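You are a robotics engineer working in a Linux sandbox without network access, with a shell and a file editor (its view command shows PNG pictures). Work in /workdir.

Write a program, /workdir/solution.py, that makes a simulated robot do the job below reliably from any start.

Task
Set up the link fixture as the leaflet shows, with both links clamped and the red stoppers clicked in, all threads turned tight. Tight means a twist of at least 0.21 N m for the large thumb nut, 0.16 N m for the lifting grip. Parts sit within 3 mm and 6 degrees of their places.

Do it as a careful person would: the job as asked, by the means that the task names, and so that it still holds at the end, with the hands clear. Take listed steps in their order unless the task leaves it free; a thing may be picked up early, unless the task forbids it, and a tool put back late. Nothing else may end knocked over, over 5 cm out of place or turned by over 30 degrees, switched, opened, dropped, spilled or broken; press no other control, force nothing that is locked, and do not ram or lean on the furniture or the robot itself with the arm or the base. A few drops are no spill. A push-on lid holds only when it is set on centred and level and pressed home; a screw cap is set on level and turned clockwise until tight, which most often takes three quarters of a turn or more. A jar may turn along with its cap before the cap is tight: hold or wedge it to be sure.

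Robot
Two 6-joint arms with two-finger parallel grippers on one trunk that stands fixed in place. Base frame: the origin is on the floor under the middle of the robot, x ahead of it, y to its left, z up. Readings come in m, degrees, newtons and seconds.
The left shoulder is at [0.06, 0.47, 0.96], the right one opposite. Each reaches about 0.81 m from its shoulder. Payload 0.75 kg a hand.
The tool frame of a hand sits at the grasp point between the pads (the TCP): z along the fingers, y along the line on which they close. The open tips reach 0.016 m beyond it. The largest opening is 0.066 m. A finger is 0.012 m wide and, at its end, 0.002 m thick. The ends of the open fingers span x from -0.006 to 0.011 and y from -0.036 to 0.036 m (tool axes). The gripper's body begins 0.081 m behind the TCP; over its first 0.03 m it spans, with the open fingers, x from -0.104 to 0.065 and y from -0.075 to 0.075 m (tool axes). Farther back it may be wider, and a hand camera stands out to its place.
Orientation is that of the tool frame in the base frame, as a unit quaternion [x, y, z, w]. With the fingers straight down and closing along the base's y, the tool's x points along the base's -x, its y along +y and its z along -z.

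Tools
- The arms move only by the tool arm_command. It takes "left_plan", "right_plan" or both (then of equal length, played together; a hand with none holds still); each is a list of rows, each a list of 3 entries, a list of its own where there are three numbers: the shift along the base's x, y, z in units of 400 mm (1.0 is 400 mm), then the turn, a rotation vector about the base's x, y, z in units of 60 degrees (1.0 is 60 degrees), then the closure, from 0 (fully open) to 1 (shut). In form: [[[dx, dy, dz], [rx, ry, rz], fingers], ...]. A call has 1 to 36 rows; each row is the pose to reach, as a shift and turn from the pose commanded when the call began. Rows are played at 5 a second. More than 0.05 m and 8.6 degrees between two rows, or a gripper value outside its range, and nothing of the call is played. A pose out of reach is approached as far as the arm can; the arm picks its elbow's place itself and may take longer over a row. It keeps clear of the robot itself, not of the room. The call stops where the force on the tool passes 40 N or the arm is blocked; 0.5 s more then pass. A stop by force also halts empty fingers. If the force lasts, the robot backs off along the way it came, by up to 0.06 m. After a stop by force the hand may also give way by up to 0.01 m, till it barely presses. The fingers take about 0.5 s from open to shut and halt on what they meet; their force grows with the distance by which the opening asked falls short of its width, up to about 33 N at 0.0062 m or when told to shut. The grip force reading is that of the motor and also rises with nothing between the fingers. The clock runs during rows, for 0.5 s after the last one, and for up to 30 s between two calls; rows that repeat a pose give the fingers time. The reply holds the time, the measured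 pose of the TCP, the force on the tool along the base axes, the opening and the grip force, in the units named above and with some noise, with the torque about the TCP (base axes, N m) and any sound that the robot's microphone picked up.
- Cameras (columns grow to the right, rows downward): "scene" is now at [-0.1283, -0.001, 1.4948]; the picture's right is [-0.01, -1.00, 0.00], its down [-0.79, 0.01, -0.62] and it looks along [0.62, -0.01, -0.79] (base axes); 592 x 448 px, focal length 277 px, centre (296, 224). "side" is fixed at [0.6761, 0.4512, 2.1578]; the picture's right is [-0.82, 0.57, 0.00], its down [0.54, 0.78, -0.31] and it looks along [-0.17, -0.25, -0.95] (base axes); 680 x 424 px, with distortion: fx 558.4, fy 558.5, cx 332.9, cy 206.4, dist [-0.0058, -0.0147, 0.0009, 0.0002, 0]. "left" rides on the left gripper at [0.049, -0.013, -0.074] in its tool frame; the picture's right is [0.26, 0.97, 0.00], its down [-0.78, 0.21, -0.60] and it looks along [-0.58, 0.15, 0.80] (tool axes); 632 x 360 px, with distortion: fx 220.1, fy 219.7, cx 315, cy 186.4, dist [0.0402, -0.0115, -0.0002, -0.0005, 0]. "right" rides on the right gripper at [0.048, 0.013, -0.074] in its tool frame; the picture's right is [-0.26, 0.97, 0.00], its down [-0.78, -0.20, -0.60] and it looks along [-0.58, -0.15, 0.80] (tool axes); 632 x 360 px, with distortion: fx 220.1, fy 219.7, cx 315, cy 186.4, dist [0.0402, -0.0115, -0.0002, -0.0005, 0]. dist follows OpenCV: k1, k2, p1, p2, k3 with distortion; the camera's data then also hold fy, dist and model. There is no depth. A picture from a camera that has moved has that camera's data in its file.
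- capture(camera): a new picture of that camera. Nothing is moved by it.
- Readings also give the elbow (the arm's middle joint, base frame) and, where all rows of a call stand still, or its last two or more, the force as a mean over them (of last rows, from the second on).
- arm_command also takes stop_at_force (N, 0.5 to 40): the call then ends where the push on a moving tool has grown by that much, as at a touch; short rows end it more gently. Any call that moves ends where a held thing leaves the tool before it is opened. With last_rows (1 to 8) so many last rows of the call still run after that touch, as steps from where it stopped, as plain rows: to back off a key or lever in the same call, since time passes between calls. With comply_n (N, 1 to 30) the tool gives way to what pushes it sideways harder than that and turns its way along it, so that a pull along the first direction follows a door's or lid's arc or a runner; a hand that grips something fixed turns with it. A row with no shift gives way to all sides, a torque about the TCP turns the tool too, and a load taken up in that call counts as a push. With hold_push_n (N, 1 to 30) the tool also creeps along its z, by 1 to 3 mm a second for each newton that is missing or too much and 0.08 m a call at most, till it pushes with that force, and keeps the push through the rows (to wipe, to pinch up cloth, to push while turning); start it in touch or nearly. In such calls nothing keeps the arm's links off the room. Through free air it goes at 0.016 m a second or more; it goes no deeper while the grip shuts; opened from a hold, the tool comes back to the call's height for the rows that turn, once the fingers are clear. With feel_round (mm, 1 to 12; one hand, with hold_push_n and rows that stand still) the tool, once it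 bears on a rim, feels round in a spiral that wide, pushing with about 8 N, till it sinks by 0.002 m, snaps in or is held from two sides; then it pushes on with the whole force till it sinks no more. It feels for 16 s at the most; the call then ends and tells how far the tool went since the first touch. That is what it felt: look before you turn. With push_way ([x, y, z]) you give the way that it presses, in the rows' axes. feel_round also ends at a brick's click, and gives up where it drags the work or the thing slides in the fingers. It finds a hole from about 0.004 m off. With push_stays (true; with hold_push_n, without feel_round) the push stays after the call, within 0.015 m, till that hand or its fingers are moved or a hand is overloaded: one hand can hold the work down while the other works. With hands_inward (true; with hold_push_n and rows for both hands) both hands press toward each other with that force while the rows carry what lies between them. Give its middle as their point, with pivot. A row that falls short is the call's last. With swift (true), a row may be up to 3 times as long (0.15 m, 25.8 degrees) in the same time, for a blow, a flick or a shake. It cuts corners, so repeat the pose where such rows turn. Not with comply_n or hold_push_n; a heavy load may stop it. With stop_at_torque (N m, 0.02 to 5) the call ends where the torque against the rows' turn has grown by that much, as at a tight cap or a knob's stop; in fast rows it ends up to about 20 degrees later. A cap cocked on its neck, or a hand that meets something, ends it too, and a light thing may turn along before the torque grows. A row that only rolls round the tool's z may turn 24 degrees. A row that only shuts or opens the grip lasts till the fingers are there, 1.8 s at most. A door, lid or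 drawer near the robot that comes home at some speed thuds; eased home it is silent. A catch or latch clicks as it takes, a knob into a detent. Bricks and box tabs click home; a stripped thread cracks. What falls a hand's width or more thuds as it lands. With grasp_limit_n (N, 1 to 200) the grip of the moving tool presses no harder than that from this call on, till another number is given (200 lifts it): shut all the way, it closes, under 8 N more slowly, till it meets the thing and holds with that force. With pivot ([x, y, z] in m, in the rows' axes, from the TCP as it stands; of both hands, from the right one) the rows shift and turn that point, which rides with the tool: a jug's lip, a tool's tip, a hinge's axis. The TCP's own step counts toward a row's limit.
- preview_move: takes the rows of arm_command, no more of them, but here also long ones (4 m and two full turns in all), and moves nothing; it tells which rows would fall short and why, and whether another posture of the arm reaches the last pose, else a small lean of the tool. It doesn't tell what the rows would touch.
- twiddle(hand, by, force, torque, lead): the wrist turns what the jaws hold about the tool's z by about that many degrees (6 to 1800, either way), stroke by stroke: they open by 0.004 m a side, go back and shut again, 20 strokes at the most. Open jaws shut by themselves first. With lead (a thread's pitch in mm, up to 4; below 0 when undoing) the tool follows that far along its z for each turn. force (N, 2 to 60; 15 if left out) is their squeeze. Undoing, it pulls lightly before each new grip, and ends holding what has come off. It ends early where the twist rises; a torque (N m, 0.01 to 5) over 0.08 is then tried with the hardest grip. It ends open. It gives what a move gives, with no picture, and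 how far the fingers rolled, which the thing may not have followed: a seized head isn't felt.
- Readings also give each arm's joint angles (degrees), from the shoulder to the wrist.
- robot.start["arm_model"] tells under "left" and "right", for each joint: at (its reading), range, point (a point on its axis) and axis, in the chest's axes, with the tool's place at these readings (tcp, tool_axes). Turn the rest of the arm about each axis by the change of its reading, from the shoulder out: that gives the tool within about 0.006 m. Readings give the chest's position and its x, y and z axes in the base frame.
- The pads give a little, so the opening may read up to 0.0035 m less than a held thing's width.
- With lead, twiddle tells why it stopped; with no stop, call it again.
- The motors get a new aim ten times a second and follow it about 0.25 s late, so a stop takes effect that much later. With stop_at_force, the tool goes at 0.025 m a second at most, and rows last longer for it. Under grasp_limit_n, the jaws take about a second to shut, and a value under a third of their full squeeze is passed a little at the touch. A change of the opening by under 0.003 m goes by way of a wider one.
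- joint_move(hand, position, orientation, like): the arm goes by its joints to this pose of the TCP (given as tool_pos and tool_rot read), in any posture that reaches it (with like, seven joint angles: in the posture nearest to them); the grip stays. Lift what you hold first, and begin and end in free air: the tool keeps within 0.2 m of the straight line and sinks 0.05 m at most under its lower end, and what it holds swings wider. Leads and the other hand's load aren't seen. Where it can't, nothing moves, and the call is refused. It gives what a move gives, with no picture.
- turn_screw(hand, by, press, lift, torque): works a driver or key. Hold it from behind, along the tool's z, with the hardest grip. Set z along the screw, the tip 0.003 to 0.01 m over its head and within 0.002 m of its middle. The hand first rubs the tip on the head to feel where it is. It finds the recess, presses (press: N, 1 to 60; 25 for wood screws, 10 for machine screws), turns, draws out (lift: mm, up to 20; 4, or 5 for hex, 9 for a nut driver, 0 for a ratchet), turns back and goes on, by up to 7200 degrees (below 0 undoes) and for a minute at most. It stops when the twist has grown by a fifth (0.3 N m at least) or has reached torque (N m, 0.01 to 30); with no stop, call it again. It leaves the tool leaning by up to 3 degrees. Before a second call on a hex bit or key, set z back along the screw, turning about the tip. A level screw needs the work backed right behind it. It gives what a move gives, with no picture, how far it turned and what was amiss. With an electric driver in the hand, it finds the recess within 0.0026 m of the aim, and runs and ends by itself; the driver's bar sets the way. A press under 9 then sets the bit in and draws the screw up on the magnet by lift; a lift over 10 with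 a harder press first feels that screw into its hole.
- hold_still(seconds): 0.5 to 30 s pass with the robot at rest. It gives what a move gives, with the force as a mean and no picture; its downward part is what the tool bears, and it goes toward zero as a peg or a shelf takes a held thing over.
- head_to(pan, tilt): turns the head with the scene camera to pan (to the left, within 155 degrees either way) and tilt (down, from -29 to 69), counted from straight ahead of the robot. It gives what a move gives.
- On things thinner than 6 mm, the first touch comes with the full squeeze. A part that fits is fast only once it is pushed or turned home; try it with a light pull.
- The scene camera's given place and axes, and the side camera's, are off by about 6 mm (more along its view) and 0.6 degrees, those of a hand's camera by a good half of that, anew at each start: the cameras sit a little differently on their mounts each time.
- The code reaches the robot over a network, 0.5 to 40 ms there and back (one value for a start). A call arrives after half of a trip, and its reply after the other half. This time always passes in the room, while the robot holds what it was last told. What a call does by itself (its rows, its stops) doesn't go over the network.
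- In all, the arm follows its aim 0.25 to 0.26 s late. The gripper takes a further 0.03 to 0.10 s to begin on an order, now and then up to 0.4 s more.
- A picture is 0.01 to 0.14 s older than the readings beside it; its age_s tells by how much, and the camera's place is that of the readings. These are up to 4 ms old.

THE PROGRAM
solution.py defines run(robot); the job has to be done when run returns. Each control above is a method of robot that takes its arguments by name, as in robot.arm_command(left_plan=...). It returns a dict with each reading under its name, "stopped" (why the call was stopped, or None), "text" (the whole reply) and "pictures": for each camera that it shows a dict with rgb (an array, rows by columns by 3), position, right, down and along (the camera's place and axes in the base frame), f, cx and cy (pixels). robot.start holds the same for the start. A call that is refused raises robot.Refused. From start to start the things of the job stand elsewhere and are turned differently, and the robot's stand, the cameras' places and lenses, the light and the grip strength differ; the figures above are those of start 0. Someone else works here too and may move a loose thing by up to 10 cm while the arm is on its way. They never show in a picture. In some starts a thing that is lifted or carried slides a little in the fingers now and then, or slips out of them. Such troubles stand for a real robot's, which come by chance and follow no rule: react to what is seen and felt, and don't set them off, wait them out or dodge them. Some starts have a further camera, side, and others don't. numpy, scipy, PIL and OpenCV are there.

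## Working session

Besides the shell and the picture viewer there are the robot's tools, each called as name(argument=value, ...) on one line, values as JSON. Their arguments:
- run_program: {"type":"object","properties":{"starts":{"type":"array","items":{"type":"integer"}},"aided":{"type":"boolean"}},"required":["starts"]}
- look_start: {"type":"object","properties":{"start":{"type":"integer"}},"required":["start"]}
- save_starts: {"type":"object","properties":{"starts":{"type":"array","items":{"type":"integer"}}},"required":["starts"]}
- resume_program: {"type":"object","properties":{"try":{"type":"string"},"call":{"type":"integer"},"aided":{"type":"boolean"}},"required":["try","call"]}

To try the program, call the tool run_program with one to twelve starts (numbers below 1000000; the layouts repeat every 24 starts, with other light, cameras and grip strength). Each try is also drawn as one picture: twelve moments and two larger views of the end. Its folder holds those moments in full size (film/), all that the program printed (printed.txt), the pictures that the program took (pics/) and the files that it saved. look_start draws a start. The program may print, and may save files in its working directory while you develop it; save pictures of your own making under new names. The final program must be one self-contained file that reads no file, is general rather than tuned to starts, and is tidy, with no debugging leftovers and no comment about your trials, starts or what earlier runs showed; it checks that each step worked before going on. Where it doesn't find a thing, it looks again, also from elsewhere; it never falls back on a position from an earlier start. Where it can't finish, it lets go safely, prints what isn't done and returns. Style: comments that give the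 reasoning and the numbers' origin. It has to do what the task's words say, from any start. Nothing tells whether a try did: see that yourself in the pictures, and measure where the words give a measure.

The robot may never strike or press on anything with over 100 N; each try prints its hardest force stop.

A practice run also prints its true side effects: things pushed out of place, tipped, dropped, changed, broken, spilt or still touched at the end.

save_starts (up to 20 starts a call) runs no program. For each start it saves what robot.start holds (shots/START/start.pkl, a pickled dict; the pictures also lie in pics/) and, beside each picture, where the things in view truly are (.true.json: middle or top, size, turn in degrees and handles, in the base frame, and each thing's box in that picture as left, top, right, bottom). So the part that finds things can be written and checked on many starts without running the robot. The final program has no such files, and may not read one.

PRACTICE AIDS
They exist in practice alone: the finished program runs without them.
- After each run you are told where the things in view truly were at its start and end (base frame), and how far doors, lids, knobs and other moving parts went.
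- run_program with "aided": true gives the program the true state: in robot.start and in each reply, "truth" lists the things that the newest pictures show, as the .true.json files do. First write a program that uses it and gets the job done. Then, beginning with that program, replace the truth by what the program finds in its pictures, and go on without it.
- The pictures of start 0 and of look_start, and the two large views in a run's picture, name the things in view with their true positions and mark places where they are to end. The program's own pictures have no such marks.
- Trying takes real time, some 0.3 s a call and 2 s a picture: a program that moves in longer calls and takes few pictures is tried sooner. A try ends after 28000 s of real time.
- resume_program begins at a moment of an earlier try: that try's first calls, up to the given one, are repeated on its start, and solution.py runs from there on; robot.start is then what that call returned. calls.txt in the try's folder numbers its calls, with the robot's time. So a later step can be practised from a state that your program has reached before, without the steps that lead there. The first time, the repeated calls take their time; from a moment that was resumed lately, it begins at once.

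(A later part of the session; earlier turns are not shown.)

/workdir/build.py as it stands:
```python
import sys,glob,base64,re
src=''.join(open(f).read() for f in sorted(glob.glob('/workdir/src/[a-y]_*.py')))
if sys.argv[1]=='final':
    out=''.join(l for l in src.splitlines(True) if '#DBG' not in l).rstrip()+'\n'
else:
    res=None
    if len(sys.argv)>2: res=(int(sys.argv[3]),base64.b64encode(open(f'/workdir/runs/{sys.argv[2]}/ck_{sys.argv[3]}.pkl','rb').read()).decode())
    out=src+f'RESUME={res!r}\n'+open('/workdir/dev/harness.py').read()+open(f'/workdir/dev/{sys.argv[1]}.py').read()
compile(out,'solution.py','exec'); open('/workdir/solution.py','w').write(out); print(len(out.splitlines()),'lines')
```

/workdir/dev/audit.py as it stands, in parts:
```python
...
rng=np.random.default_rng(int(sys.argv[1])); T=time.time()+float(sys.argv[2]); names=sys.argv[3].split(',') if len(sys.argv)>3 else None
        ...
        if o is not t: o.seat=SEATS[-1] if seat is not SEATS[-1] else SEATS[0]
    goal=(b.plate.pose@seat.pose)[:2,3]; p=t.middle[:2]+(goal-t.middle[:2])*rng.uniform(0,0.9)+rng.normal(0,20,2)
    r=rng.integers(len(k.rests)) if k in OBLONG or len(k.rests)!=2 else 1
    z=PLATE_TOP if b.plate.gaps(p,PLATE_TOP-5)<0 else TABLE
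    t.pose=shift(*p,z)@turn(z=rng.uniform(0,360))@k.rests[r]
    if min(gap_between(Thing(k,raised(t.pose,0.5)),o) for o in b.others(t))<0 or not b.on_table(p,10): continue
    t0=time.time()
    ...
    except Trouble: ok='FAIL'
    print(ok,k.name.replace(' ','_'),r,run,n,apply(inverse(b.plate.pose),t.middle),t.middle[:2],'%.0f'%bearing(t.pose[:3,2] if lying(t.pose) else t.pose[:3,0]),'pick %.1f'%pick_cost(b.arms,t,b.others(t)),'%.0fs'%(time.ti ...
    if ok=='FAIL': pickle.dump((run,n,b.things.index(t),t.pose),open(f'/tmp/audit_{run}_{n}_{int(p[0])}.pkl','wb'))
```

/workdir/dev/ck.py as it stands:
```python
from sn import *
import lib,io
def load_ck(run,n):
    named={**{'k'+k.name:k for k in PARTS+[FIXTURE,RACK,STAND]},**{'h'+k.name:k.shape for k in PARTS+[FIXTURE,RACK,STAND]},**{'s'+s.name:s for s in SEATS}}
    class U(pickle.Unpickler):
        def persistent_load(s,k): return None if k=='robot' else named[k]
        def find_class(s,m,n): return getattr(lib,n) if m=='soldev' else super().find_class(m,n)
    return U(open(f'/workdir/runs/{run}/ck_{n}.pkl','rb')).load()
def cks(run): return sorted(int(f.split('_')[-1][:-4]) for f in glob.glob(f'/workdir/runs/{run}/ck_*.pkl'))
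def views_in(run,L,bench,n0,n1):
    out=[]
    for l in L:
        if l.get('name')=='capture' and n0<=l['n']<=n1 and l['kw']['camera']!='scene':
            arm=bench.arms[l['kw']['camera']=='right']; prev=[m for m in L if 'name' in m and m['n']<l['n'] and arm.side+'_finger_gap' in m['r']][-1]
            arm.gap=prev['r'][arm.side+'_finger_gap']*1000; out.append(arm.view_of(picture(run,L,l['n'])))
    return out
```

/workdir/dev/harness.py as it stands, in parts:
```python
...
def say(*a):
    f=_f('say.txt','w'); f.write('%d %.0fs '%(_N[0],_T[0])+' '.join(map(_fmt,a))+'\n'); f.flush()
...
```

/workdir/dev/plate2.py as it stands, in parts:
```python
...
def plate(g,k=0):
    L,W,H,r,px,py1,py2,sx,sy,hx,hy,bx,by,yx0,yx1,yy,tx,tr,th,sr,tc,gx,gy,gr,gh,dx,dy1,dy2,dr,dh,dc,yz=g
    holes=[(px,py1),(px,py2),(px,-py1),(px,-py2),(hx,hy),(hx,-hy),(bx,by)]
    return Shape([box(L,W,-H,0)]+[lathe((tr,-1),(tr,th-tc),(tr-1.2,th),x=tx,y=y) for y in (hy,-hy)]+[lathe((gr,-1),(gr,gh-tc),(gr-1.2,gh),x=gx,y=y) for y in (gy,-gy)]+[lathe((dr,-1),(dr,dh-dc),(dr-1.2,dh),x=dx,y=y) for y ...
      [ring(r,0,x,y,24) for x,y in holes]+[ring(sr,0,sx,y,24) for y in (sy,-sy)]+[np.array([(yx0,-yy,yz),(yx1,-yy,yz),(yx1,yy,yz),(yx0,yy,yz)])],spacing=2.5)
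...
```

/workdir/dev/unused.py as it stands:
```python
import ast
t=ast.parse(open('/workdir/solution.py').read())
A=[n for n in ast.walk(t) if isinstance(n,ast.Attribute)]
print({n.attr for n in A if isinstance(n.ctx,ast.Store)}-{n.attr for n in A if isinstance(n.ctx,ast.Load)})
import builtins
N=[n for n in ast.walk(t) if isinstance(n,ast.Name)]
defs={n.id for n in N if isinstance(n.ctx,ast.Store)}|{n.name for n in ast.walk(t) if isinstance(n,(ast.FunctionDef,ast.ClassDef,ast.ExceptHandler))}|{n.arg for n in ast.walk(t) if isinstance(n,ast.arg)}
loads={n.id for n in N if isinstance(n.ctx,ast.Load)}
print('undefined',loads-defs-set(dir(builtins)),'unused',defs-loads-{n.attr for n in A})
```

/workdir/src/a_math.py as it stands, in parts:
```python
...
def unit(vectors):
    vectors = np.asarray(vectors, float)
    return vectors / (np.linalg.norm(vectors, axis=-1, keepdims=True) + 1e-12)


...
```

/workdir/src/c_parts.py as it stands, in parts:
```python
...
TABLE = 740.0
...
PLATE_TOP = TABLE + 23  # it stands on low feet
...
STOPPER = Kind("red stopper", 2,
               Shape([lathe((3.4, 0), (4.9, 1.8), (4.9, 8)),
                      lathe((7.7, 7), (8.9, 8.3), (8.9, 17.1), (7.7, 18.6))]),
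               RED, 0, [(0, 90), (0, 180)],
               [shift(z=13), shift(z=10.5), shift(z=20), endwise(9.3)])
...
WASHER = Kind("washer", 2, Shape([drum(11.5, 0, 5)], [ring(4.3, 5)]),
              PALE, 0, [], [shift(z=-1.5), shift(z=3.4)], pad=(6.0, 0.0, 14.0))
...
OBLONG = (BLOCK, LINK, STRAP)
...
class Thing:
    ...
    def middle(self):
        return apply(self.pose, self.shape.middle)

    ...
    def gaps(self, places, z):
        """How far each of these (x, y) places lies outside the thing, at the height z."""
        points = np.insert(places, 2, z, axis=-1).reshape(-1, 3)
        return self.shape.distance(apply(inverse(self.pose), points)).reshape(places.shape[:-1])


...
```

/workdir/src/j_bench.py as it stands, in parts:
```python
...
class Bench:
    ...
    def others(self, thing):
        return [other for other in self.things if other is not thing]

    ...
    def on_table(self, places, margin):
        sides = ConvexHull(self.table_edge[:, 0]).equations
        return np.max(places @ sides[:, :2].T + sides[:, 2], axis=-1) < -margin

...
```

```bash
cd /workdir; python build.py final; awk 'length>100{print FILENAME": "FNR}' solution.py; python dev/unused.py; grep -n -i -E "say\(|snap\(|checkpoint|trial|earlier|DBG|open\(|truth" solution.py; python -m pyflakes solution.py 2>&1 | head -3; cat src/b_shape.py; sed -n 1,60p src/d_fit.py; cat src/g_plate.py
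```

```text
2291 lines
set()
undefined {'cv2', 'least_squares', 'takewhile', 'product', 'np', 'ConvexHull', 'Rotation'} unused {None, '__init__', 'total', '_', 'run'}
python3.13: No module named pyflakes
# ----------------------------------------------------------------------------
# Shapes: unions of convex pieces, with points strung along their edges.
# ----------------------------------------------------------------------------

def ring(radius, z, x=0.0, y=0.0, count=32):
    angles = np.arange(count) * 2 * np.pi / count
    return np.c_[x + radius * np.cos(angles), y + radius * np.sin(angles), np.full(count, z)]


def lathe(*profile, x=0.0, y=0.0):
    """The corners of a turned piece, from its (radius, height) pairs."""
    return np.vstack([ring(radius, z, x, y) for radius, z in profile])


def box(length, width, bottom, top):
    return np.array([(x * length / 2, y * width / 2, z)
                     for x in (-1, 1) for y in (-1, 1) for z in (bottom, top)])


class Shape:
    """Convex pieces, plus marks: closed level lines such as the rims of holes.

    A mark is seen from above if its points run anticlockwise, else from below.
    """

    def __init__(self, pieces, marks=(), spacing=1.2):
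        self.pieces = [np.asarray(piece, float) for piece in pieces]
        self.corners = np.vstack(self.pieces)
        self.middle = (self.corners.min(0) + self.corners.max(0)) / 2
        self.radius = np.linalg.norm(self.corners - self.middle, axis=1).max()
        self.planes = []
        rows = []

        def string(a, b, face, other, outward):
            length = np.linalg.norm(b - a)
            count = max(1, round(length / spacing))
            for along in (np.arange(count) + 0.5) / count:
                rows.append(np.r_[a + (b - a) * along, (b - a) / length, face, other,
                                  outward, length / count])

        for piece in self.pieces:
            hull = ConvexHull(piece)
            self.planes.append(np.unique(hull.equations.round(5), axis=0))
            normals = hull.equations[:, :3]
            for face, k in zip(*np.nonzero(hull.neighbors > np.arange(len(normals))[:, None])):
                other = hull.neighbors[face, k]
                if normals[face] @ normals[other] < 0.99999:
                    a, b = piece[np.delete(hull.simplices[face], k)]
                    string(a, b, normals[face], normals[other], normals[face] + normals[other])
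        solid_rows = len(rows)
        for mark in marks:
            normal = unit(np.cross(mark[1] - mark[0], mark[2] - mark[1]))
            for a, b in zip(mark, np.roll(mark, -1, axis=0)):
                string(a, b, normal, normal, np.cross(normal, b - a))
        rows = np.array(rows)
        self.points, self.tangents, self.faces, self.others = np.split(rows[:, :12], 4, axis=1)
        self.outward, self.lengths = unit(rows[:, 12:15]), rows[:, 15]
        marked = np.arange(len(rows)) >= solid_rows
        # Faces that meet at over 50 degrees are lit differently enough to show their edge.
        self.sharp = (np.sum(self.faces * self.others, axis=1) < 0.64) | marked

    def distance(self, points):
        """How far these points lie outside the shape; too small near its corners."""
        return np.min([(points @ planes[:, :3].T + planes[:, 3]).max(1)
                       for planes in self.planes], axis=0)

    def hides(self, points, eye, margin=0.0):
        """Which points lie behind or in this shape, grown by margin (all in its frame)."""
        hidden = np.zeros(len(points), bool)
        rays = points - eye
        nearest = np.clip(rays @ (self.middle - eye) / np.sum(rays * rays, axis=1), 0, 1)
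        miss = np.linalg.norm(eye + rays * nearest[:, None] - self.middle, axis=1)
        near = np.flatnonzero(miss < self.radius + 2 * abs(margin))
        for planes in self.planes if len(near) else ():
            rate = rays[near] @ planes[:, :3].T + 1e-12
            cut = (margin - planes[:, :3] @ eye - planes[:, 3]) / rate
            enters = np.where(rate < 0, cut, 0).max(1).clip(0, None)
            leaves = np.where(rate > 0, cut, 1).min(1).clip(None, 1)
            hidden[near] |= enters < leaves
        return hidden

    def edges_seen(self, eye):
        """The numbers of the points that eye sees on the outline and on sharp edges."""
        sight = eye - self.points
        front = np.sum(sight * self.faces, axis=1) > 0
        other = np.sum(sight * self.others, axis=1) > 0
        seen = np.flatnonzero((front != other) | (front & self.sharp))
        return seen[~self.hides(self.points[seen], eye, -0.02)]


# ----------------------------------------------------------------------------
# Pictures, and fitting a shape's edges to them.
# ----------------------------------------------------------------------------

def sample(image, pixels):
    """Bilinear lookup at an array of (column, row) pairs that has two leading axes."""
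    return cv2.remap(image, pixels.astype(np.float32), None, cv2.INTER_LINEAR,
                     borderMode=cv2.BORDER_CONSTANT)


def on_level(camera, rays, z):
    """Where these rays of a camera meet the level z (far off if they don't)."""
    rays = rays @ camera[:3, :3].T
    return camera[:3, 3] + rays * (z - camera[2, 3]) / np.minimum(rays[:, 2:], -1e-3)


class View:
    """A picture with its lens, the camera's pose and the things that block its sight."""

    def __init__(self, picture):
        self.rgb = np.uint8(picture["rgb"])
        self.size = np.array(self.rgb.shape[1::-1])
        self.focal = np.array([picture["f"], picture.get("fy", picture["f"])])
        self.centre = np.array([picture["cx"], picture["cy"]])
        self.dist = np.array(picture.get("dist", np.zeros(5)), float)
        axes = np.array([picture["right"], picture["down"], picture["along"]]).T
        self.pose = shift(*np.array(picture["position"]) * 1000)
        self.pose[:3, :3] = Rotation.from_matrix(axes).as_matrix()
        self.blockers = []
        # Scharr's kernel gives 32 times the slope; as integers many views fit in little memory.
        self.slopes = [np.int16(cv2.Scharr(self.blurred(0.6), cv2.CV_32F, *way).round())
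                       for way in ((1, 0), (0, 1))]
        # The slope that counts as half an edge: grain, plus a share of the brightness.
        self.faint = 1.5 + 0.035 * self.blurred(4).mean(2)

    def blurred(self, sigma):
        return cv2.GaussianBlur(np.float32(self.rgb), (0, 0), sigma)

    @property
    def tones(self):
        """Brightness, then red and blue against green: shade changes the first alone."""
        red, green, blue = np.moveaxis(np.log(self.blurred(0.8) + 4), -1, 0)
        return np.dstack([green, red - green, blue - green])

    def project(self, points):
        local = apply(inverse(self.pose), points)
        depth = np.maximum(local[..., 2], 1.0)
        x, y = local[..., 0] / depth, local[..., 1] / depth
        k1, k2, p1, p2 = self.dist[:4]
        # The polynomial only holds up to the picture's corners.
        r2 = np.minimum(x * x + y * y, 3.2)
        gain = 1 + k1 * r2 + k2 * r2 * r2 + 2 * p1 * y.clip(-2, 2) + 2 * p2 * x.clip(-2, 2)
        return np.stack([x * gain + p2 * r2, y * gain + p1 * r2], -1) * self.focal + self.centre

    def rays(self, pixels):
        """The lines of sight through these pixels, in the camera's axes."""
        flat = ((np.asarray(pixels, float) - self.centre) / self.focal).reshape(-1, 1, 2)
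        flat = cv2.undistortPoints(flat, np.eye(3), self.dist).reshape(-1, 2)
        return np.c_[flat, np.ones(len(flat))]

# ----------------------------------------------------------------------------
# Finding the plate. It is the yardstick against which both arms are calibrated.
# ----------------------------------------------------------------------------

def pixel_grid(view, stride):
    return np.mgrid[:view.size[0]:stride, :view.size[1]:stride].reshape(2, -1).T


def table_tones(views):
    """The table's tones in one camera: most of what lies round the table's middle is table."""
    tones = []
    for view in views:
        pixels = pixel_grid(view, 6)
        x, y, _ = on_level(view.pose, view.rays(pixels), TABLE).T
        column, row = pixels[(np.abs(x - 530) < 170) & (np.abs(y) < 520)].T
        tones.append(view.tones[row, column][~view.covered(view.blockers, 3)[row, column]])
    return np.median(np.vstack(tones), axis=0)


def spot_plate(view):
    """The plate's rough pose from the largest blue patch on the table, or None."""
    _, red, blue = np.moveaxis(view.tones, -1, 0)
    count, labels = cv2.connectedComponents(np.uint8((blue - red > 0.3) & (blue > -0.05)))
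    best, best_miss = None, 0.3
    for label in 1 + np.argsort(-np.bincount(labels.ravel(), minlength=count)[1:])[:6]:
        pixels = np.argwhere(labels == label)[:, ::-1]
        points = on_level(view.pose, view.rays(pixels), PLATE_TOP - PLATE_SIZE[2] / 2)
        centre, sides, angle = cv2.minAreaRect(np.float32(points[:, :2]))
        miss = np.abs(np.log((np.sort(sides) + 1) / PLATE_SIZE[:2])).max()
        if miss < best_miss:
            yaw = wrap(angle + 90 * (sides[0] > sides[1]), 180)
            best, best_miss = shift(*centre, PLATE_TOP) @ turn(z=yaw), miss
    return best


def align_by_colour(arm, views, plate):
    """A first calibration, good to a few pixels: blue must fall on the plate, green beside it."""
    clues = []
    for view in views:
        pixels = pixel_grid(view, 4)
        colours, fingers = (image[pixels[:, 1], pixels[:, 0]] for image in
                            (colour_classes(view), view.covered(view.blockers, 3)))
        rays = view.rays(pixels)
        near = np.linalg.norm(on_level(view.pose, rays, TABLE) - plate[:3, 3], axis=1) < 260
        used = np.isin(colours, (BLUE, GREEN)) & near & ~fingers
        clues.append((view.joints, rays[used], np.where(colours[used] == BLUE, 1, -1)))
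    free = [3, 4, 5, 8, 9, 13]  # the wrist's zeros, and the plate's place as this arm sees it

    def misfit(values):
        arm.errors[free] = values
        misses = []
        for joints, rays, signs in clues:
            camera = inverse(plate) @ arm.true_pose(joints) @ arm.mount
            points = on_level(camera, rays, -PLATE_SIZE[2] / 2)[:, :2]
            outside = np.max(np.abs(points) - np.array(PLATE_SIZE[:2]) / 2, axis=1) - 5
            misses.append(np.maximum(signs * outside, 0))
        return np.concatenate([*misses, values / arm.ERROR_SIZES[free]])

    arm.errors[free] = least_squares(misfit, arm.errors[free], loss="cauchy", f_scale=8,
                                     x_scale=arm.ERROR_SIZES[free], ftol=1e-3, max_nfev=30).x


def calibrate_on_plate(arm, views, plate):
    """Calibrate the arm from its views of the plate; tells how many of them showed it."""
    align_by_colour(arm, views, plate)
    for reaches in ((7, 5, 4, 3, 2, 1.4, 1, 0.8), (2, 1.4, 1, 0.8)):
        arm.sightings = []
        for view in views:
            arm.aim_view(view)
            fit = Fit(PLATE, [view], plate, view.pose, (4, 4, 4, 1, 1, 1), reaches=reaches)
            if fit.match > 0.45 and fit.share > 0.45:
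                arm.sightings.append((view.joints, plate @ inverse(fit.pose) @ view.tool))
        if arm.sightings:
            arm.calibrate()
    for view in views:
        arm.aim_view(view)
    return len(arm.sightings)
```

```bash
cd /workdir; grep -l REFUSED runs/0[23]*/say.txt; cat > /tmp/t10.py <<'EOF'
import glob,re,numpy as np
np.set_printoptions(precision=0,suppress=True)
for f in sorted(glob.glob('/workdir/runs/0[123]*/say.txt')):
    last=None; pend=None; seen=False
    for l in open(f):
        w=l.split(' ',2)
        if len(w)<3: continue
        t=w[2]
        if t.startswith('== ') and 'carry' not in t:
            m=re.findall(r'\[(-?[\d.]+ -?[\d.]+ -?[\d.]+)\]',t); last=np.array(m[-1].split(),float) if m else None
        elif t.startswith('TROUBLE'): pend=last if "isn't where" in t and 'plate' not in t else None
        elif t.startswith('found') and pend is not None:
            m=re.match(r'found ([a-z ]+) \[(.*?)\] ([\d.]+)',t)
            if m:
                p=np.array(m[2].split(),float); d=np.linalg.norm((p-pend)[:2])
                if d>25 and not seen: seen=True; print(f.split('/')[-2][:3],f.split('start')[-1][:-8],m[1].split()[-1],pend[:2],p[:2],'%.0f'%d,'tilt',m[3][:3],'r %.0f'%min(np.hypot(p[0]-60,p[1]-s) for s in(470,-470)))
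            pend=None
EOF
python /tmp/t10.py
```

```text
012 20 stopper [688. 347.] [693. 263.] 84 tilt 89. r 665
012 6 pin [566. 210.] [594. 197.] 31 tilt 89. r 600
018 10 stopper [620. 445.] [547. 453.] 73 tilt 179 r 487
018 5 stopper [491. 194.] [427. 256.] 90 tilt 90. r 425
021 38 block [ 362. -109.] [378. -28.] 82 tilt 0.2 r 544
021 44 stopper [700. 362.] [728. 269.] 98 tilt 0.0 r 698
022 61 nut [ 566. -290.] [ 532. -328.] 52 tilt 0.5 r 493
023 27 washer [ 379. -209.] [ 403. -136.] 77 tilt 0.0 r 478
024 27 strap [502. 304.] [468. -85.] 390 tilt 90. r 561
025 67 block [ 566. -315.] [ 623. -360.] 73 tilt 0.7 r 574
025 70 block [370.  21.] [410.  81.] 72 tilt 0.2 r 523
025 78 pin [350. -61.] [341. -32.] 31 tilt 90. r 521
025 82 block [ 414. -282.] [ 483. -325.] 81 tilt 0.7 r 447
026 73 stopper [368. 314.] [438. 380.] 97 tilt 0.0 r 389
026 83 strap [ 657. -323.] [ 594. -376.] 82 tilt 1.7 r 542
027 86 strap [410.  80.] [ 636. -472.] 597 tilt 0.6 r 576
028 105 block [362. -10.] [420.  46.] 81 tilt 89. r 556
028 109 link [373.  58.] [411. -20.] 87 tilt 0.4 r 571
030 114 strap [ 329. -408.] [ 380. -435.] 57 tilt 0.5 r 322
030 115 block [332.   6.] [394.   0.] 62 tilt 0.7 r 576
030 122 stopper [524. 482.] [592. 473.] 68 tilt 89. r 532
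030 127 strap [400.  91.] [394. 172.] 81 tilt 0.6 r 448
030 129 stopper [698. 396.] [741. 449.] 68 tilt 89. r 681
```

```bash
cd /workdir/dev; python - <<'EOF'
s=open('audit.py').read()
s=s.replace("p=t.middle[:2]+(goal-t.middle[:2])*rng.uniform(0,0.9)+rng.normal(0,20,2)","p=t.middle[:2]+unit(rng.normal(0,1,2))*rng.uniform(50,100)")
s=s.replace("r=rng.integers(len(k.rests)) if k in OBLONG or len(k.rests)!=2 else 1","r=1 if k in (STOPPER,) else 0")
s=s.replace("z=PLATE_TOP if b.plate.gaps(p,PLATE_TOP-5)<0 else TABLE","z=TABLE\n    if k is WASHER: continue")
s=s.replace("for o in b.others(t))<0 or not b.on_table(p,10)","for o in b.others(t))<10 or not b.on_table(p,40)")
s=s.replace("runs=[","runs=['030_start%d'%x for x in (112,113,114,115,116,122,127,129)]+[")
s=s.replace("t.middle[:2],'%.0f'%","t.middle[:2],'r%.0f'%min(np.linalg.norm(p-a.base[:2,3]) for a in b.arms),'%.0f'%")
open('audit2.py','w').write(s)
EOF
export OMP_NUM_THREADS=1; (timeout 330 python audit2.py 1 240 stopper > /tmp/audit2.txt 2>&1 &); timeout 330 python audit2.py 2 240 block,link,strap,nut,grip > /tmp/audit3.txt 2>&1; cat /tmp/audit[23].txt | awk '{c[$2" "$3]++; if($1=="FAIL")f[$2" "$3]++} END{for(k in c)print k,f[k]+0"/"c[k]}' | sort | tr '\n' ';'; echo; grep -h FAIL /tmp/audit[23].txt | cut -c1-120
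```

```text
lifting_grip 0 0/82;link 0 1/56;red_stopper 1 18/108;setting_block 0 0/31;strap 0 2/79;thumb_nut 0 1/79;
FAIL red_stopper 1 021_start28 292 [176. 357. -14.] [676. 386.] r622 -104 pick inf 0s
FAIL red_stopper 1 028_start96 266 [104. 130. -14.] [669. 145.] r691 103 pick inf 1s
FAIL red_stopper 1 021_start33 281 [210. 399. -14.] [765. 416.] r707 -64 pick inf 0s
FAIL red_stopper 1 030_start129 314 [165. -13. -14.] [711.  16.] r794 167 pick inf 0s
FAIL red_stopper 1 028_start111 244 [138. 208. -14.] [652. 274.] r623 -109 pick inf 0s
FAIL red_stopper 1 028_start96 266 [190. 230. -14.] [755. 245.] r731 126 pick inf 0s
FAIL red_stopper 1 021_start33 300 [ 154. -107.  -14.] [710. -90.] r753 60 pick inf 0s
FAIL red_stopper 1 021_start28 292 [219. 309. -14.] [718. 338.] r671 -104 pick inf 0s
FAIL red_stopper 1 030_start129 332 [115. -22. -14.] [661.   6.] r759 75 pick inf 0s
FAIL red_stopper 1 021_start33 281 [172. -73. -14.] [728. -56.] r786 33 pick inf 0s
FAIL red_stopper 1 021_start33 281 [ 165. -131.  -14.] [ 721. -115.] r751 -159 pick inf 0s
FAIL red_stopper 1 021_start33 300 [106.  -3. -14.] [662.  14.] r755 95 pick inf 0s
FAIL red_stopper 1 030_start129 278 [174.   1. -14.] [719.  30.] r792 17 pick inf 0s
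FAIL red_stopper 1 021_start28 266 [163. 274. -14.] [663. 303.] r626 -104 pick inf 0s
FAIL red_stopper 1 028_start96 250 [196. 103. -14.] [762. 118.] r785 -123 pick inf 0s
FAIL red_stopper 1 030_start129 332 [ 151. -100.  -14.] [698. -71.] r753 -60 pick inf 0s
FAIL red_stopper 1 028_start96 250 [143.  73. -14.] [708.  88.] r752 22 pick inf 0s
FAIL red_stopper 1 030_start116 299 [183. 259. -14.] [748. 284.] r712 -53 pick inf 0s
FAIL strap 0 022_start61 367 [ 242. -278.  -17.] [ 795. -258.] r765 -24 pick inf 0s
FAIL thumb_nut 0 022_start61 513 [127. -89. -15.] [685. -67.] r744 -100 pick inf 2s
FAIL strap 0 021_start28 373 [ 280. -270.  -17.] [ 777. -241.] r753 -15 pick inf 0s
FAIL link 0 028_start96 325 [272. 332. -15.] [837. 347.] r787 176 pick inf 1s
```

```bash
cd /workdir && ls && ls src && wc -l solution.py && grep -n "STOPPER" src/*.py | head -30
```

```text
build.py
dev
pics
runs
shots
solution.py
src
start0
a_math.py
b_shape.py
c_hand.py
c_parts.py
d_fit.py
e_kin.py
f_arm.py
g_plate.py
h_find.py
i_plan.py
j_bench.py
k_hold.py
l_mount.py
m_job.py
2291 solution.py
src/c_parts.py:11:STOPPER_HOLES = [(-58, -127), (-58, 127)]
src/c_parts.py:27:    [ring(5, 0, x, y, 24) for x, y in [*PIN_HOLES, *POST_HOLES, *STOPPER_HOLES, BALL_HOLE]]
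src/c_parts.py:98:STOPPER = Kind("red stopper", 2,
src/c_parts.py:123:PARTS = [PIN, POST, BALL_PIN, STOPPER, BLOCK, LINK, STRAP, WASHER, NUT, GRIP]
src/c_parts.py:127:STUBBY = (STOPPER, NUT)  # from afar their outline doesn't tell which way they lie
src/c_parts.py:197:        self.bite = 2.4 if kind is STOPPER else 3.0
src/c_parts.py:205:        highest = {STOPPER: 6, NUT: 9, GRIP: 7}.get(self.kind, 2.2)  # over a catch or thread
src/c_parts.py:216:    *(Seat(STOPPER, hole, -7, 7, 3) for hole in STOPPER_HOLES),
src/l_mount.py:129:    grasps = [Grasp(arm, thing.kind, raised(thing.kind.grips[0], 6 * (thing.kind is STOPPER)), lean)
src/l_mount.py:223:    if thing.kind in TIGHT or (thing.kind is STOPPER and not latched(bench)):
src/l_mount.py:229:        if thing.kind is STOPPER:
```

```bash
cd /workdir && cat src/c_parts.py
```

```text
# ----------------------------------------------------------------------------
# The fixture and its parts. Sizes were measured by fitting these shapes to
# close-up pictures; a part's frame lies under its middle when it stands upright.
# ----------------------------------------------------------------------------

TABLE = 740.0
PLATE_SIZE = (160.0, 296.0, 20.0)
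PLATE_TOP = TABLE + 23  # it stands on low feet
PIN_HOLES = [(-43, -25), (-43, 25), (-43, -79), (-43, 79)]
POST_HOLES = [(38, -52), (38, 52)]
STOPPER_HOLES = [(-58, -127), (-58, 127)]
BALL_HOLE = (58, -122)
TALL_STUDS = [(0, -52), (0, 52)]
SHORT_STUDS = [(0, -127), (0, 127)]
DOWELS = [(58, 107), (58, 129)]


def drum(radius, bottom, top):
    return lathe((radius, bottom), (radius, top))


PLATE = Shape(
    [box(*PLATE_SIZE[:2], -PLATE_SIZE[2], 0)]
    + [lathe((3.6, -1), (3.6, 57.5), (2.4, 60), x=x, y=y) for x, y in TALL_STUDS]
    + [lathe((4, -1), (4, 9), (2.8, 11.4), x=x, y=y) for x, y in SHORT_STUDS]
    + [lathe((3.1, -1), (3.1, 6.5), (1.9, 10.3), x=x, y=y) for x, y in DOWELS],
    [ring(5, 0, x, y, 24) for x, y in [*PIN_HOLES, *POST_HOLES, *STOPPER_HOLES, BALL_HOLE]]
    + [np.array([(-77.5, -60, 0.2), (-72.4, -60, 0.2), (-72.4, 60, 0.2), (-77.5, 60, 0.2)])],
    spacing=2.5)

SHANK = lathe((4, 0), (4.9, 1.8), (4.9, 15))
BALL = lathe(*[(8.1 * np.cos(angle), 42.9 + 8.1 * np.sin(angle))
               for angle in np.radians(np.arange(-78.75, 90, 11.25))])
WEDGE = [(x, y, z) for y in (-12, 12)
         for x, z in ((49.8, 0), (49.8, 12), (-34, 12), (-52.3, 4.5), (-52.3, 0))]

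COLOURS = GREEN, PALE, DARK, YELLOW, RED, BLUE = range(6)  # brass counts as yellow


class Kind:
    """A sort of thing.

    fold: how many turns about its z leave it the same, 0 for any.
    rests: the turns (about x, y) from upright in which it can lie still.
    grips: where the pads may hold it, as poses whose y is the line on which they close.
    """

    def __init__(self, name, count, shape, colour, fold, rests=(), grips=(), pad=PAD):
        self.name, self.count, self.shape, self.fold = name, count, shape, fold
        self.colour, self.grips, self.pad = colour, grips, pad
        self.rests = [self.tilted(*tilt) for tilt in [(0, 0), *rests]]

    def tilted(self, x=0, y=0):
        """Its pose when it is turned so from upright and touches the plane z = 0."""
        middle, corners = (apply(turn(x, y), p) for p in (self.shape.middle, self.shape.corners))
        return shift(*-middle[:2], -corners[:, 2].min()) @ turn(x, y)

    def twins(self, pose):
        """The poses, turned about its own axis, in which it looks the same, with level grips."""
        stride = 360 / self.fold if self.fold else 10 if abs(pose[2, 2]) > 0.95 else 180
        return pose @ hinge(2, np.arange(0, 360, stride))

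    def yaws(self, rest, stride):
        """The headings, a stride apart, in which it looks different when it rests like this."""
        if not self.fold and abs(rest[2, 2]) > 0.95:
            return [0]
        return np.arange(0, 360 / max(self.fold, 1), stride)


def endwise(middle):
    """The grip on both ends of a round part that lies across the arm."""
    return shift(z=middle) @ turn(x=90)


def askew(middle):
    """The two grips of last resort on a round part that lies neither along the arm nor across."""
    return [shift(z=middle) @ turn(x=angle) for angle in (-25, 25)]


def flatwise(middle):
    """The grips on both faces of a long flat part that stands on its edge."""
    return [shift(x) @ endwise(middle) @ turn(z=way) for x in (0, -28, 28) for way in (0, 180)]


# A first grip lies some 9 mm over the face that the part is set down on, so the tips stay
# clear. A higher one, with the very tips, is for parts that stand close behind the plate.
PIN = Kind("locating pin", 4,
           Shape([SHANK, drum(9, 14.2, 25.5), lathe((4, 25), (4, 33.6), (2.6, 37))]),
           PALE, 0, [(0, 90)],
           [shift(z=22.5), shift(z=26), shift(z=16.5), endwise(18.5), *askew(20)])
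POST = Kind("heel post", 2,
            Shape([SHANK, drum(10, 14, 41.6), lathe((4, 41), (4, 48), (2.7, 51))]),
            YELLOW, 0, [(0, 90)],
            [shift(z=24), shift(z=28), shift(z=36), endwise(25.5), *askew(28)])
BALL_PIN = Kind("datum ball pin", 1,
                Shape([SHANK, drum(9, 14.3, 26.2), drum(2.8, 25, 40), BALL]),
                PALE, 0, [(0, 92)], [shift(z=22.8), shift(z=26.5), endwise(25.5)])
STOPPER = Kind("red stopper", 2,
               Shape([lathe((3.4, 0), (4.9, 1.8), (4.9, 8)),
                      lathe((7.7, 7), (8.9, 8.3), (8.9, 17.1), (7.7, 18.6))]),
               RED, 0, [(0, 90), (0, 180)],
               [shift(z=13), shift(z=10.5), shift(z=20), endwise(9.3)])
BLOCK = Kind("setting block", 1,
             Shape([box(40, 25, 0, 25)], [ring(3.4, 25, x) for x in (-11, 11)]),
             YELLOW, 2, [(90, 0), (0, 90)],
             [shift(z=12), shift(z=12) @ turn(z=90), endwise(12.5)])
LINK = Kind("link", 2,
            Shape([box(80, 36.4, 0, 16)], [ring(4.6, 16, x) for x in (-27, 27)]),
            PALE, 2, [(90, 0)], [shift(x, 0, 10) for x in (0, -12, 12, -24, 24)] + flatwise(8))
STRAP = Kind("strap", 2, Shape([WEDGE], [ring(4.5, 12, x) for x in (0, 38)]),
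             DARK, 1, [(0, 180), (90, 0), (-90, 0)],
             [shift(x, 0, z) @ turn(z=way) for x, z in ((0, 9), (-16, 9), (16, 9), (0, 3))
              for way in (0, 180)] + flatwise(6))
# The washer is so low that only a corner of each fingertip can hold it.
WASHER = Kind("washer", 2, Shape([drum(11.5, 0, 5)], [ring(4.3, 5)]),
              PALE, 0, [], [shift(z=-1.5), shift(z=3.4)], pad=(6.0, 0.0, 14.0))
NUT = Kind("thumb nut", 2, Shape([drum(15, 5, 16), drum(9, 0, 6)], [ring(4.3, 16)]),
           YELLOW, 0, [(0, 90), (0, 180)], [shift(z=11.5), shift(z=8), endwise(8)])
GRIP = Kind("lifting grip", 2,
            Shape([lathe((15, 35.2), (15, 46.5), (12.2, 50)), drum(10, 1, 36),
                   drum(10.8, 0, 11.3)]),
            DARK, 0, [(0, 83), (0, 180)], [shift(z=41), endwise(25)])
PARTS = [PIN, POST, BALL_PIN, STOPPER, BLOCK, LINK, STRAP, WASHER, NUT, GRIP]
HEAVY = (BLOCK, LINK, STRAP, GRIP)  # 0.1 to 0.25 kg, by their size and metal
TOW_HOLES = {LINK: (-27, 27), STRAP: (0, 38), NUT: (0,)}
OBLONG = (BLOCK, LINK, STRAP)
STUBBY = (STOPPER, NUT)  # from afar their outline doesn't tell which way they lie

# These stay where they are. The washers wait on the two pegs of the stand.
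FIXTURE = Kind("plate", 1, PLATE, BLUE, 1)
RACK = Kind("rack", 1, Shape([box(144, 144, 0, 18)], spacing=2.5), PALE, 4)
STAND = Kind("washer stand", 1, Shape([box(94, 40, 0, 8)], spacing=2.5), PALE, 2)
STAND_PEGS = [shift(x, 0, 16) for x in (-28, 28)]
FULL_STAND = Kind("washer stand with its washers", 1, Shape(
    STAND.shape.pieces + [apply(peg, WASHER.shape.corners) for peg in STAND_PEGS], spacing=2.5),
    PALE, 2)


class Thing:
    def __init__(self, kind, pose):
        self.kind, self.shape, self.pose = kind, kind.shape, pose
        self.seat = None

    @property
    def middle(self):
        return apply(self.pose, self.shape.middle)

    @property
    def top(self):
        return apply(self.pose, self.shape.corners)[:, 2].max()

    @property
    def bottom(self):
        return apply(self.pose, self.shape.corners)[:, 2].min()

    @property
    def upset(self):
        """Whether it is a long flat part on its edge or its back: no one grasp can right that."""
        return self.kind in (LINK, STRAP) and max(abs(self.pose[2, 1]), -self.pose[2, 2]) > 0.7

    @property
    def rest(self):
        """The nearest of the ways in which it can lie still."""
        return max(self.kind.rests, key=self.likeness)

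    @property
    def steady(self):
        return self.likeness(self.rest) > 0.95

    def likeness(self, rest):
        """The cosine of its tilt from a way of lying still."""
        return np.max(self.kind.twins(self.pose)[:, 2, :3] @ rest[2, :3])

    def distance(self, points):
        """The least distance of these points from the thing; negative if one is inside."""
        local = apply(inverse(self.pose), points)
        near = np.all((local > self.shape.corners.min(0) - 40)
                      & (local < self.shape.corners.max(0) + 40), axis=1)
        return self.shape.distance(local[near]).min(initial=40.0)

    def gaps(self, places, z):
        """How far each of these (x, y) places lies outside the thing, at the height z."""
        points = np.insert(places, 2, z, axis=-1).reshape(-1, 3)
        return self.shape.distance(apply(inverse(self.pose), points)).reshape(places.shape[:-1])


class Seat:
    """A part's place on the plate.

    entry: how far over it the part meets its hole or peg. let_go: how far over it the fingers
    open, because a thread begins there or because their tips would touch down.
    """

    def __init__(self, kind, place, height, entry, let_go=0.0, yaw=0):
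        self.kind, self.entry, self.let_go = kind, entry, let_go
        # A chamfer lets a part sink by 1.8 mm, the stopper's catch by 3 to 4 mm.
        self.bite = 2.4 if kind is STOPPER else 3.0
        self.pose = shift(*place, height) @ turn(z=yaw)
        self.name = f"{kind.name} at x {place[0]}, y {place[1]} mm on the plate"

    def holds(self, thing, plate):
        """Whether this thing sits here, at least as deep as it goes by its own weight."""
        pose = inverse(plate @ self.pose) @ thing.pose
        turned = thing.kind.fold and abs(wrap(bearing(pose[:3, 0]), 360 / thing.kind.fold)) > 6
        highest = {STOPPER: 6, NUT: 9, GRIP: 7}.get(self.kind, 2.2)  # over a catch or thread
        return (thing.kind is self.kind and upright(pose) and not turned
                and np.linalg.norm(pose[:2, 3]) < 3 and pose[2, 3] < highest)


# The leaflet's steps 2 to 10, in its order.
SEATS = [
    *(Seat(PIN, hole, -14, 14) for hole in PIN_HOLES),
    *(Seat(POST, hole, -14, 14) for hole in POST_HOLES),
    Seat(BLOCK, (58, 118), 0, 10.3, yaw=90),
    Seat(BALL_PIN, BALL_HOLE, -14, 14),
    *(Seat(STOPPER, hole, -7, 7, 3) for hole in STOPPER_HOLES),
    *(Seat(LINK, (-43, y), 12, 11, yaw=90) for _, y in TALL_STUDS),
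    *(Seat(STRAP, stud, 28, 32) for stud in TALL_STUDS),
    *(Seat(WASHER, stud, 40, 20, 10) for stud in TALL_STUDS),
    *(Seat(NUT, stud, 45, 15, 5) for stud in TALL_STUDS),
    *(Seat(GRIP, stud, 0, 11.4, 4.5) for stud in SHORT_STUDS),
]
```

```bash
cd /workdir && cat src/i_plan.py; cat dev/audit2.py
```

```text
# ----------------------------------------------------------------------------
# Planning. The plate is too far for upright fingers, so the hand leans about
# the line on which it closes. Where no one grasp suits both ends of a part's
# way, the part is set down in between: to change hands, heading or its upper side.
# ----------------------------------------------------------------------------

OPEN_BY = (14.0, 9.0, 6.0)  # how much wider than the part the fingers open, as room allows
GRASP_COST = 2.5  # each further grasp is a risk of its own; an easy pose costs under 1
LEANS = np.r_[-50:-40:2.5, -40:40:5, 40:51:2.5]  # at the edge of the reach few leans will do


class Grasp:
    """An arm's hold on a kind of part; tool is the tool's pose in the part's frame."""

    def __init__(self, arm, kind, grip, lean):
        self.arm, self.lean = arm, lean
        self.tool = grip @ turn(y=180 - lean) @ shift(*-np.array(kind.pad))
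        self.width = np.ptp(apply(inverse(grip), kind.shape.corners)[:, 1])


def strain(arm, tools, kind=None):
    """The cost of these tool poses: endless outside the joints' ranges, least when easy."""
    waist, shoulder, elbow, forearm, wrist, roll = np.moveaxis(arm.joints_to(tools), -1, 0)
    reach = np.maximum(arm.reach_to(tools), arm.reach_to(raised(tools, HOVER)))
    lean = np.degrees(np.arctan2(-tools[..., 2, 0], -tools[..., 2, 2]))
    cant = np.abs(tools[..., 2, 1])  # one finger over the other, for a part that lies aslant
    # The shoulder sags 0.8 degrees beyond its range. A straight wrist is singular.
    # Beyond 50 degrees of lean the body hangs under the fingers.
    possible = ((reach < REACH - 2) & (np.abs(waist) < 100) & (shoulder < 70.8) & (elbow < 135)
                & (np.abs(forearm) < 100) & (wrist > 15) & (wrist < 120) & (np.abs(roll) < 165)
                & (np.abs(lean) < 52) & (cant < (0.62 if kind in OBLONG else 0.4))
                & (tools[..., 2, :] @ (*FINGER_TIP[0], 1) > TABLE - 0.5))
    # At full stretch the shoulder can barely lift a heavy part.
    stretch = (reach - 550) / 12 if kind in HEAVY else (reach - 565) / 40
    cost = (((lean - 15) / 30) ** 2 + (roll / 130) ** 2 + np.maximum(stretch, 0) ** 2 + 8 * cant
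            + np.maximum((shoulder - 66) / 3, 0) ** 2 + np.maximum((21 - wrist) / 5, 0) ** 2)
    # The robot keeps the wrist some 215 mm ahead of its trunk's middle.
    cost += np.maximum((245 - tools[..., 0, :] @ (0, 0, -HAND, 1)) / 10, 0) ** 2
    for pose in arm.shunned:
        # The trace of a turn by less than 12 degrees is over 2.956.
        cost += 3 * ((np.linalg.norm((tools - pose)[..., :2, 3], axis=-1) < 60)
                     & (np.sum(tools[..., :3, :3] * pose[:3, :3], axis=(-1, -2)) > 2.956))
    return np.where(possible, cost, np.inf)


def clearance(tool, gap, obstacles):
    """The room that the hand has at this pose and on its way down to it.

    Faces that lie just under the fingertips don't count: the height is held by touch.
    """
    points = apply(tool, hand_points(gap))
    low, high = points.min(0), points.max(0)
    obstacles = [thing for thing in obstacles if np.linalg.norm(
        thing.middle - np.clip(thing.middle, low, high + 70 * UP)) < thing.shape.radius + 10]
    if min([low[2] - TABLE, *(thing.distance(points) for thing in obstacles)]) < -0.5:
        return -1.0
    points[:, 2] = np.maximum(points[:, 2], apply(tool, FINGER_TIP)[:, 2].min() + 8)
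    swept = np.vstack([points + height * UP for height in (0, 12, 30, 70)])
    return min([apply(tool, BODY)[:, 2].min() - TABLE,
                *(thing.distance(swept) for thing in obstacles)])


def crowding(room):
    """The cost of so little room. A finger may graze something only where nothing else will do."""
    return np.inf if room < 0 else max(0.0, 7 - room) ** 2 / 12 + 8 * (room < 1.5)


class Handling:
    """A grasp on a part that lies in the given pose."""

    def __init__(self, pose, grasp):
        self.pose, self.grasp = pose, grasp


def cheapest_chain(stations, grasps, costs):
    """The cheapest row of pick, put, pick, put ... from station 0 to 1, and its cost.

    The three arrays describe one handling per entry. A put shares its grasp with the pick
    before it, and a pick its station with the put before it.
    """
    links = [grasps, stations] * 3 + [grasps]
    totals = [np.where(stations == 0, costs, np.inf)]
    for link in links:
        least = np.full(link.max() + 1, np.inf)
        np.minimum.at(least, link, totals[-1])
        totals.append(least[link] + costs + GRASP_COST * (link is grasps))
    ends = np.where(stations == 1, totals[1::2], np.inf)
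    regrasps, last = np.unravel_index(ends.argmin(), ends.shape)
    chain = [last]
    for step in range(2 * regrasps, -1, -1):
        linked = links[step] == links[step][chain[0]]
        chain.insert(0, np.where(linked, totals[step], np.inf).argmin())
    return ends.min(), chain


def resting_poses(kind, rests, spots):
    return [shift(*spot, TABLE) @ turn(z=yaw) @ rest
            for rest in rests for yaw in kind.yaws(rest, 20) for spot in spots]


def plan_way(arms, thing, goals, spots, obstacles):
    """The cost and the handlings that bring a thing to one of these poses, by these spots."""
    kind = thing.kind
    rests = kind.rests[:1] if upright(thing.pose) else kind.rests
    stations = [[thing.pose], goals, *([pose] for pose in resting_poses(kind, rests, spots))]
    variants = [np.concatenate([kind.twins(pose) for pose in poses]) for poses in stations]
    poses = np.concatenate(variants)
    station_of = np.repeat(range(len(stations)), [len(variant) for variant in variants])
    leans = LEANS if upright(thing.pose) else range(-180, 180, 5)
    grasps, table = [], []
    for arm, grip in product(arms, kind.grips):
        grasps += [Grasp(arm, kind, grip, lean) for lean in leans]
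        tools = np.array([grasp.tool for grasp in grasps[-len(leans):]])
        off_best = np.abs(grip - kind.grips[0])[:3, 3] @ (0.02, 0, 0.2)  # the first grip is best
        off_best += 20 * abs(grip[2, 1] * grip[2, 2])  # and one that is askew is worst
        table.append(strain(arm, poses[:, None] @ tools, kind) + off_best)
    table = np.hstack(table)
    rows, columns = np.nonzero(np.isfinite(table))
    costs, checked = table[rows, columns], {}
    # Room is slow to reckon, so only the handlings of the best chain so far are checked.
    while len(costs):
        cost, chain = cheapest_chain(station_of[rows], columns, costs)
        if cost == np.inf:
            break
        if all(k in checked for k in chain):
            return cost, [checked[k] for k in chain]
        for k in set(chain) - set(checked):
            pose, grasp = poses[rows[k]], grasps[columns[k]]
            costs[k] += crowding(clearance(pose @ grasp.tool, grasp.width + OPEN_BY[-1], obstacles))
            checked[k] = Handling(pose, grasp)
            checked[k].cost = costs[k]  #DBG
    return np.inf, None


def pick_cost(arms, thing, obstacles):
    """The cost of the easiest grasp on a thing where it lies."""
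    return (plan_way(arms, thing, [thing.pose], [], obstacles)[0] - GRASP_COST) / 2


def towed(thing, hole, heading, obstacles, on_table):
    """The poses, 10 mm apart, of a thing that is towed by a hole, as far as its way is free."""
    pose, step = thing.pose, apply(turn(z=heading), (10, 0, 0))

    def room():
        points = apply(raised(pose, 4), thing.shape.points[::4])  # off what it slides on
        return min(other.distance(points) for other in obstacles)

    least = min(room() - 0.3, 8)
    for _ in range(15):
        point = apply(pose, hole)
        lever = point - apply(pose, thing.shape.middle)
        # It trails like a sledge whose friction acts at 0.9 of its radius.
        spin = np.cross(lever, step)[2] / (lever[:2] @ lever[:2] + (0.9 * thing.shape.radius) ** 2)
        pose = shift(*step) @ about(point, turn(z=np.degrees(spin))) @ pose
        if room() < least or not on_table(apply(pose, thing.shape.middle)[:2], 50):
            return
        yield pose


def plan_tow(arms, thing, obstacles, on_table):
    """A pick and a put by which shut fingertips in a hole tow a part to an easier place."""
    if thing.kind not in TOW_HOLES or abs(thing.pose[2, 2]) < 0.9:
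        return None
    choices = []
    for x, arm in product(TOW_HOLES[thing.kind], arms):
        hole = x, 0, thing.shape.corners[:, 2].max() * (thing.pose[2, 2] > 0)
        point = apply(thing.pose, hole)
        tools = np.array([shift(*point) @ turn(z=bearing(point - arm.base[:3, 3]) + yaw)
                          @ turn(y=180 - lean) @ shift(*-np.array(FINGER_TIP[0]))
                          for yaw, lean in product(range(-40, 41, 10), range(20, 51, 5))])
        tools = tools[[np.isfinite(cost) and clearance(tool, 0, obstacles) > 4
                       for tool, cost in zip(tools, strain(arm, tools))]]
        for heading in range(0, 360, 20) if len(tools) else ():
            for pose in list(towed(thing, hole, heading, obstacles, on_table))[2::3]:
                move, there = apply(pose, hole) - point, Thing(thing.kind, pose)
                costs = (strain(arm, tools) + strain(arm, shift(*move) @ tools)) / 2
                # Where one tow doesn't make it easy to take, nearer is better.
                costs += (min(pick_cost(arms, there, obstacles), 20) + np.linalg.norm(move) / 200
                          + np.linalg.norm((there.middle - arm.base[:3, 3])[:2]) / 50)
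                choices += [(cost, arm, tool, move, pose)
                            for cost, tool in zip(costs, tools) if np.isfinite(cost)]
    for _, arm, tool, move, pose in sorted(choices, key=lambda choice: choice[0]):
        if all(clearance(on, 0, obstacles) > 4 for on in line(tool, shift(*move) @ tool, 15)):
            grasp = Grasp(arm, thing.kind, np.eye(4), 0)
            grasp.tool, grasp.width = inverse(thing.pose) @ tool, 0
            return [Handling(thing.pose, grasp), Handling(pose, grasp)]
    return None


# which fallen parts would be out of reach?
from ck import *
import time,lib,collections
np.set_printoptions(precision=0,suppress=True)
rng=np.random.default_rng(int(sys.argv[1])); T=time.time()+float(sys.argv[2]); names=sys.argv[3].split(',') if len(sys.argv)>3 else None
runs=['030_start%d'%x for x in (112,113,114,115,116,122,127,129)]+['028_start96','028_start108','028_start109','028_start111','022_start41','022_start42','022_start55','022_start61','021_start26','021_start28','021_start33']
while time.time()<T:
    run=rng.choice(runs); n=rng.choice(cks(run)); b=load_ck(run,n)
    for a in b.arms: a.shunned=[]
    seats=[s for s in SEATS if not b.part_in(s)]
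    if not seats: continue
    seat=seats[0]; k=seat.kind
    if names and not any(x in k.name for x in names): continue
    parts=[t for t in b.loose if t.kind is k]
    if not parts: continue
    t=parts[rng.integers(len(parts))]
    for o in parts:
        if o is not t: o.seat=SEATS[-1] if seat is not SEATS[-1] else SEATS[0]
    goal=(b.plate.pose@seat.pose)[:2,3]; p=t.middle[:2]+unit(rng.normal(0,1,2))*rng.uniform(50,100)
    r=1 if k in (STOPPER,) else 0
    z=TABLE
    if k is WASHER: continue
    t.pose=shift(*p,z)@turn(z=rng.uniform(0,360))@k.rests[r]
    if min(gap_between(Thing(k,raised(t.pose,0.5)),o) for o in b.others(t))<10 or not b.on_table(p,40): continue
    t0=time.time()
    try: b.next_grasp(seat); ok='ok'
    except Trouble: ok='FAIL'
    print(ok,k.name.replace(' ','_'),r,run,n,apply(inverse(b.plate.pose),t.middle),t.middle[:2],'r%.0f'%min(np.linalg.norm(p-a.base[:2,3]) for a in b.arms),'%.0f'%bearing(t.pose[:3,2] if lying(t.pose) else t.pose[:3,0]),'pick %.1f'%pick_cost(b.arms,t,b.others(t)),'%.0fs'%(time.time()-t0),flush=True)
    if ok=='FAIL': pickle.dump((run,n,b.things.index(t),t.pose),open(f'/tmp/audit_{run}_{n}_{int(p[0])}.pkl','wb'))
```

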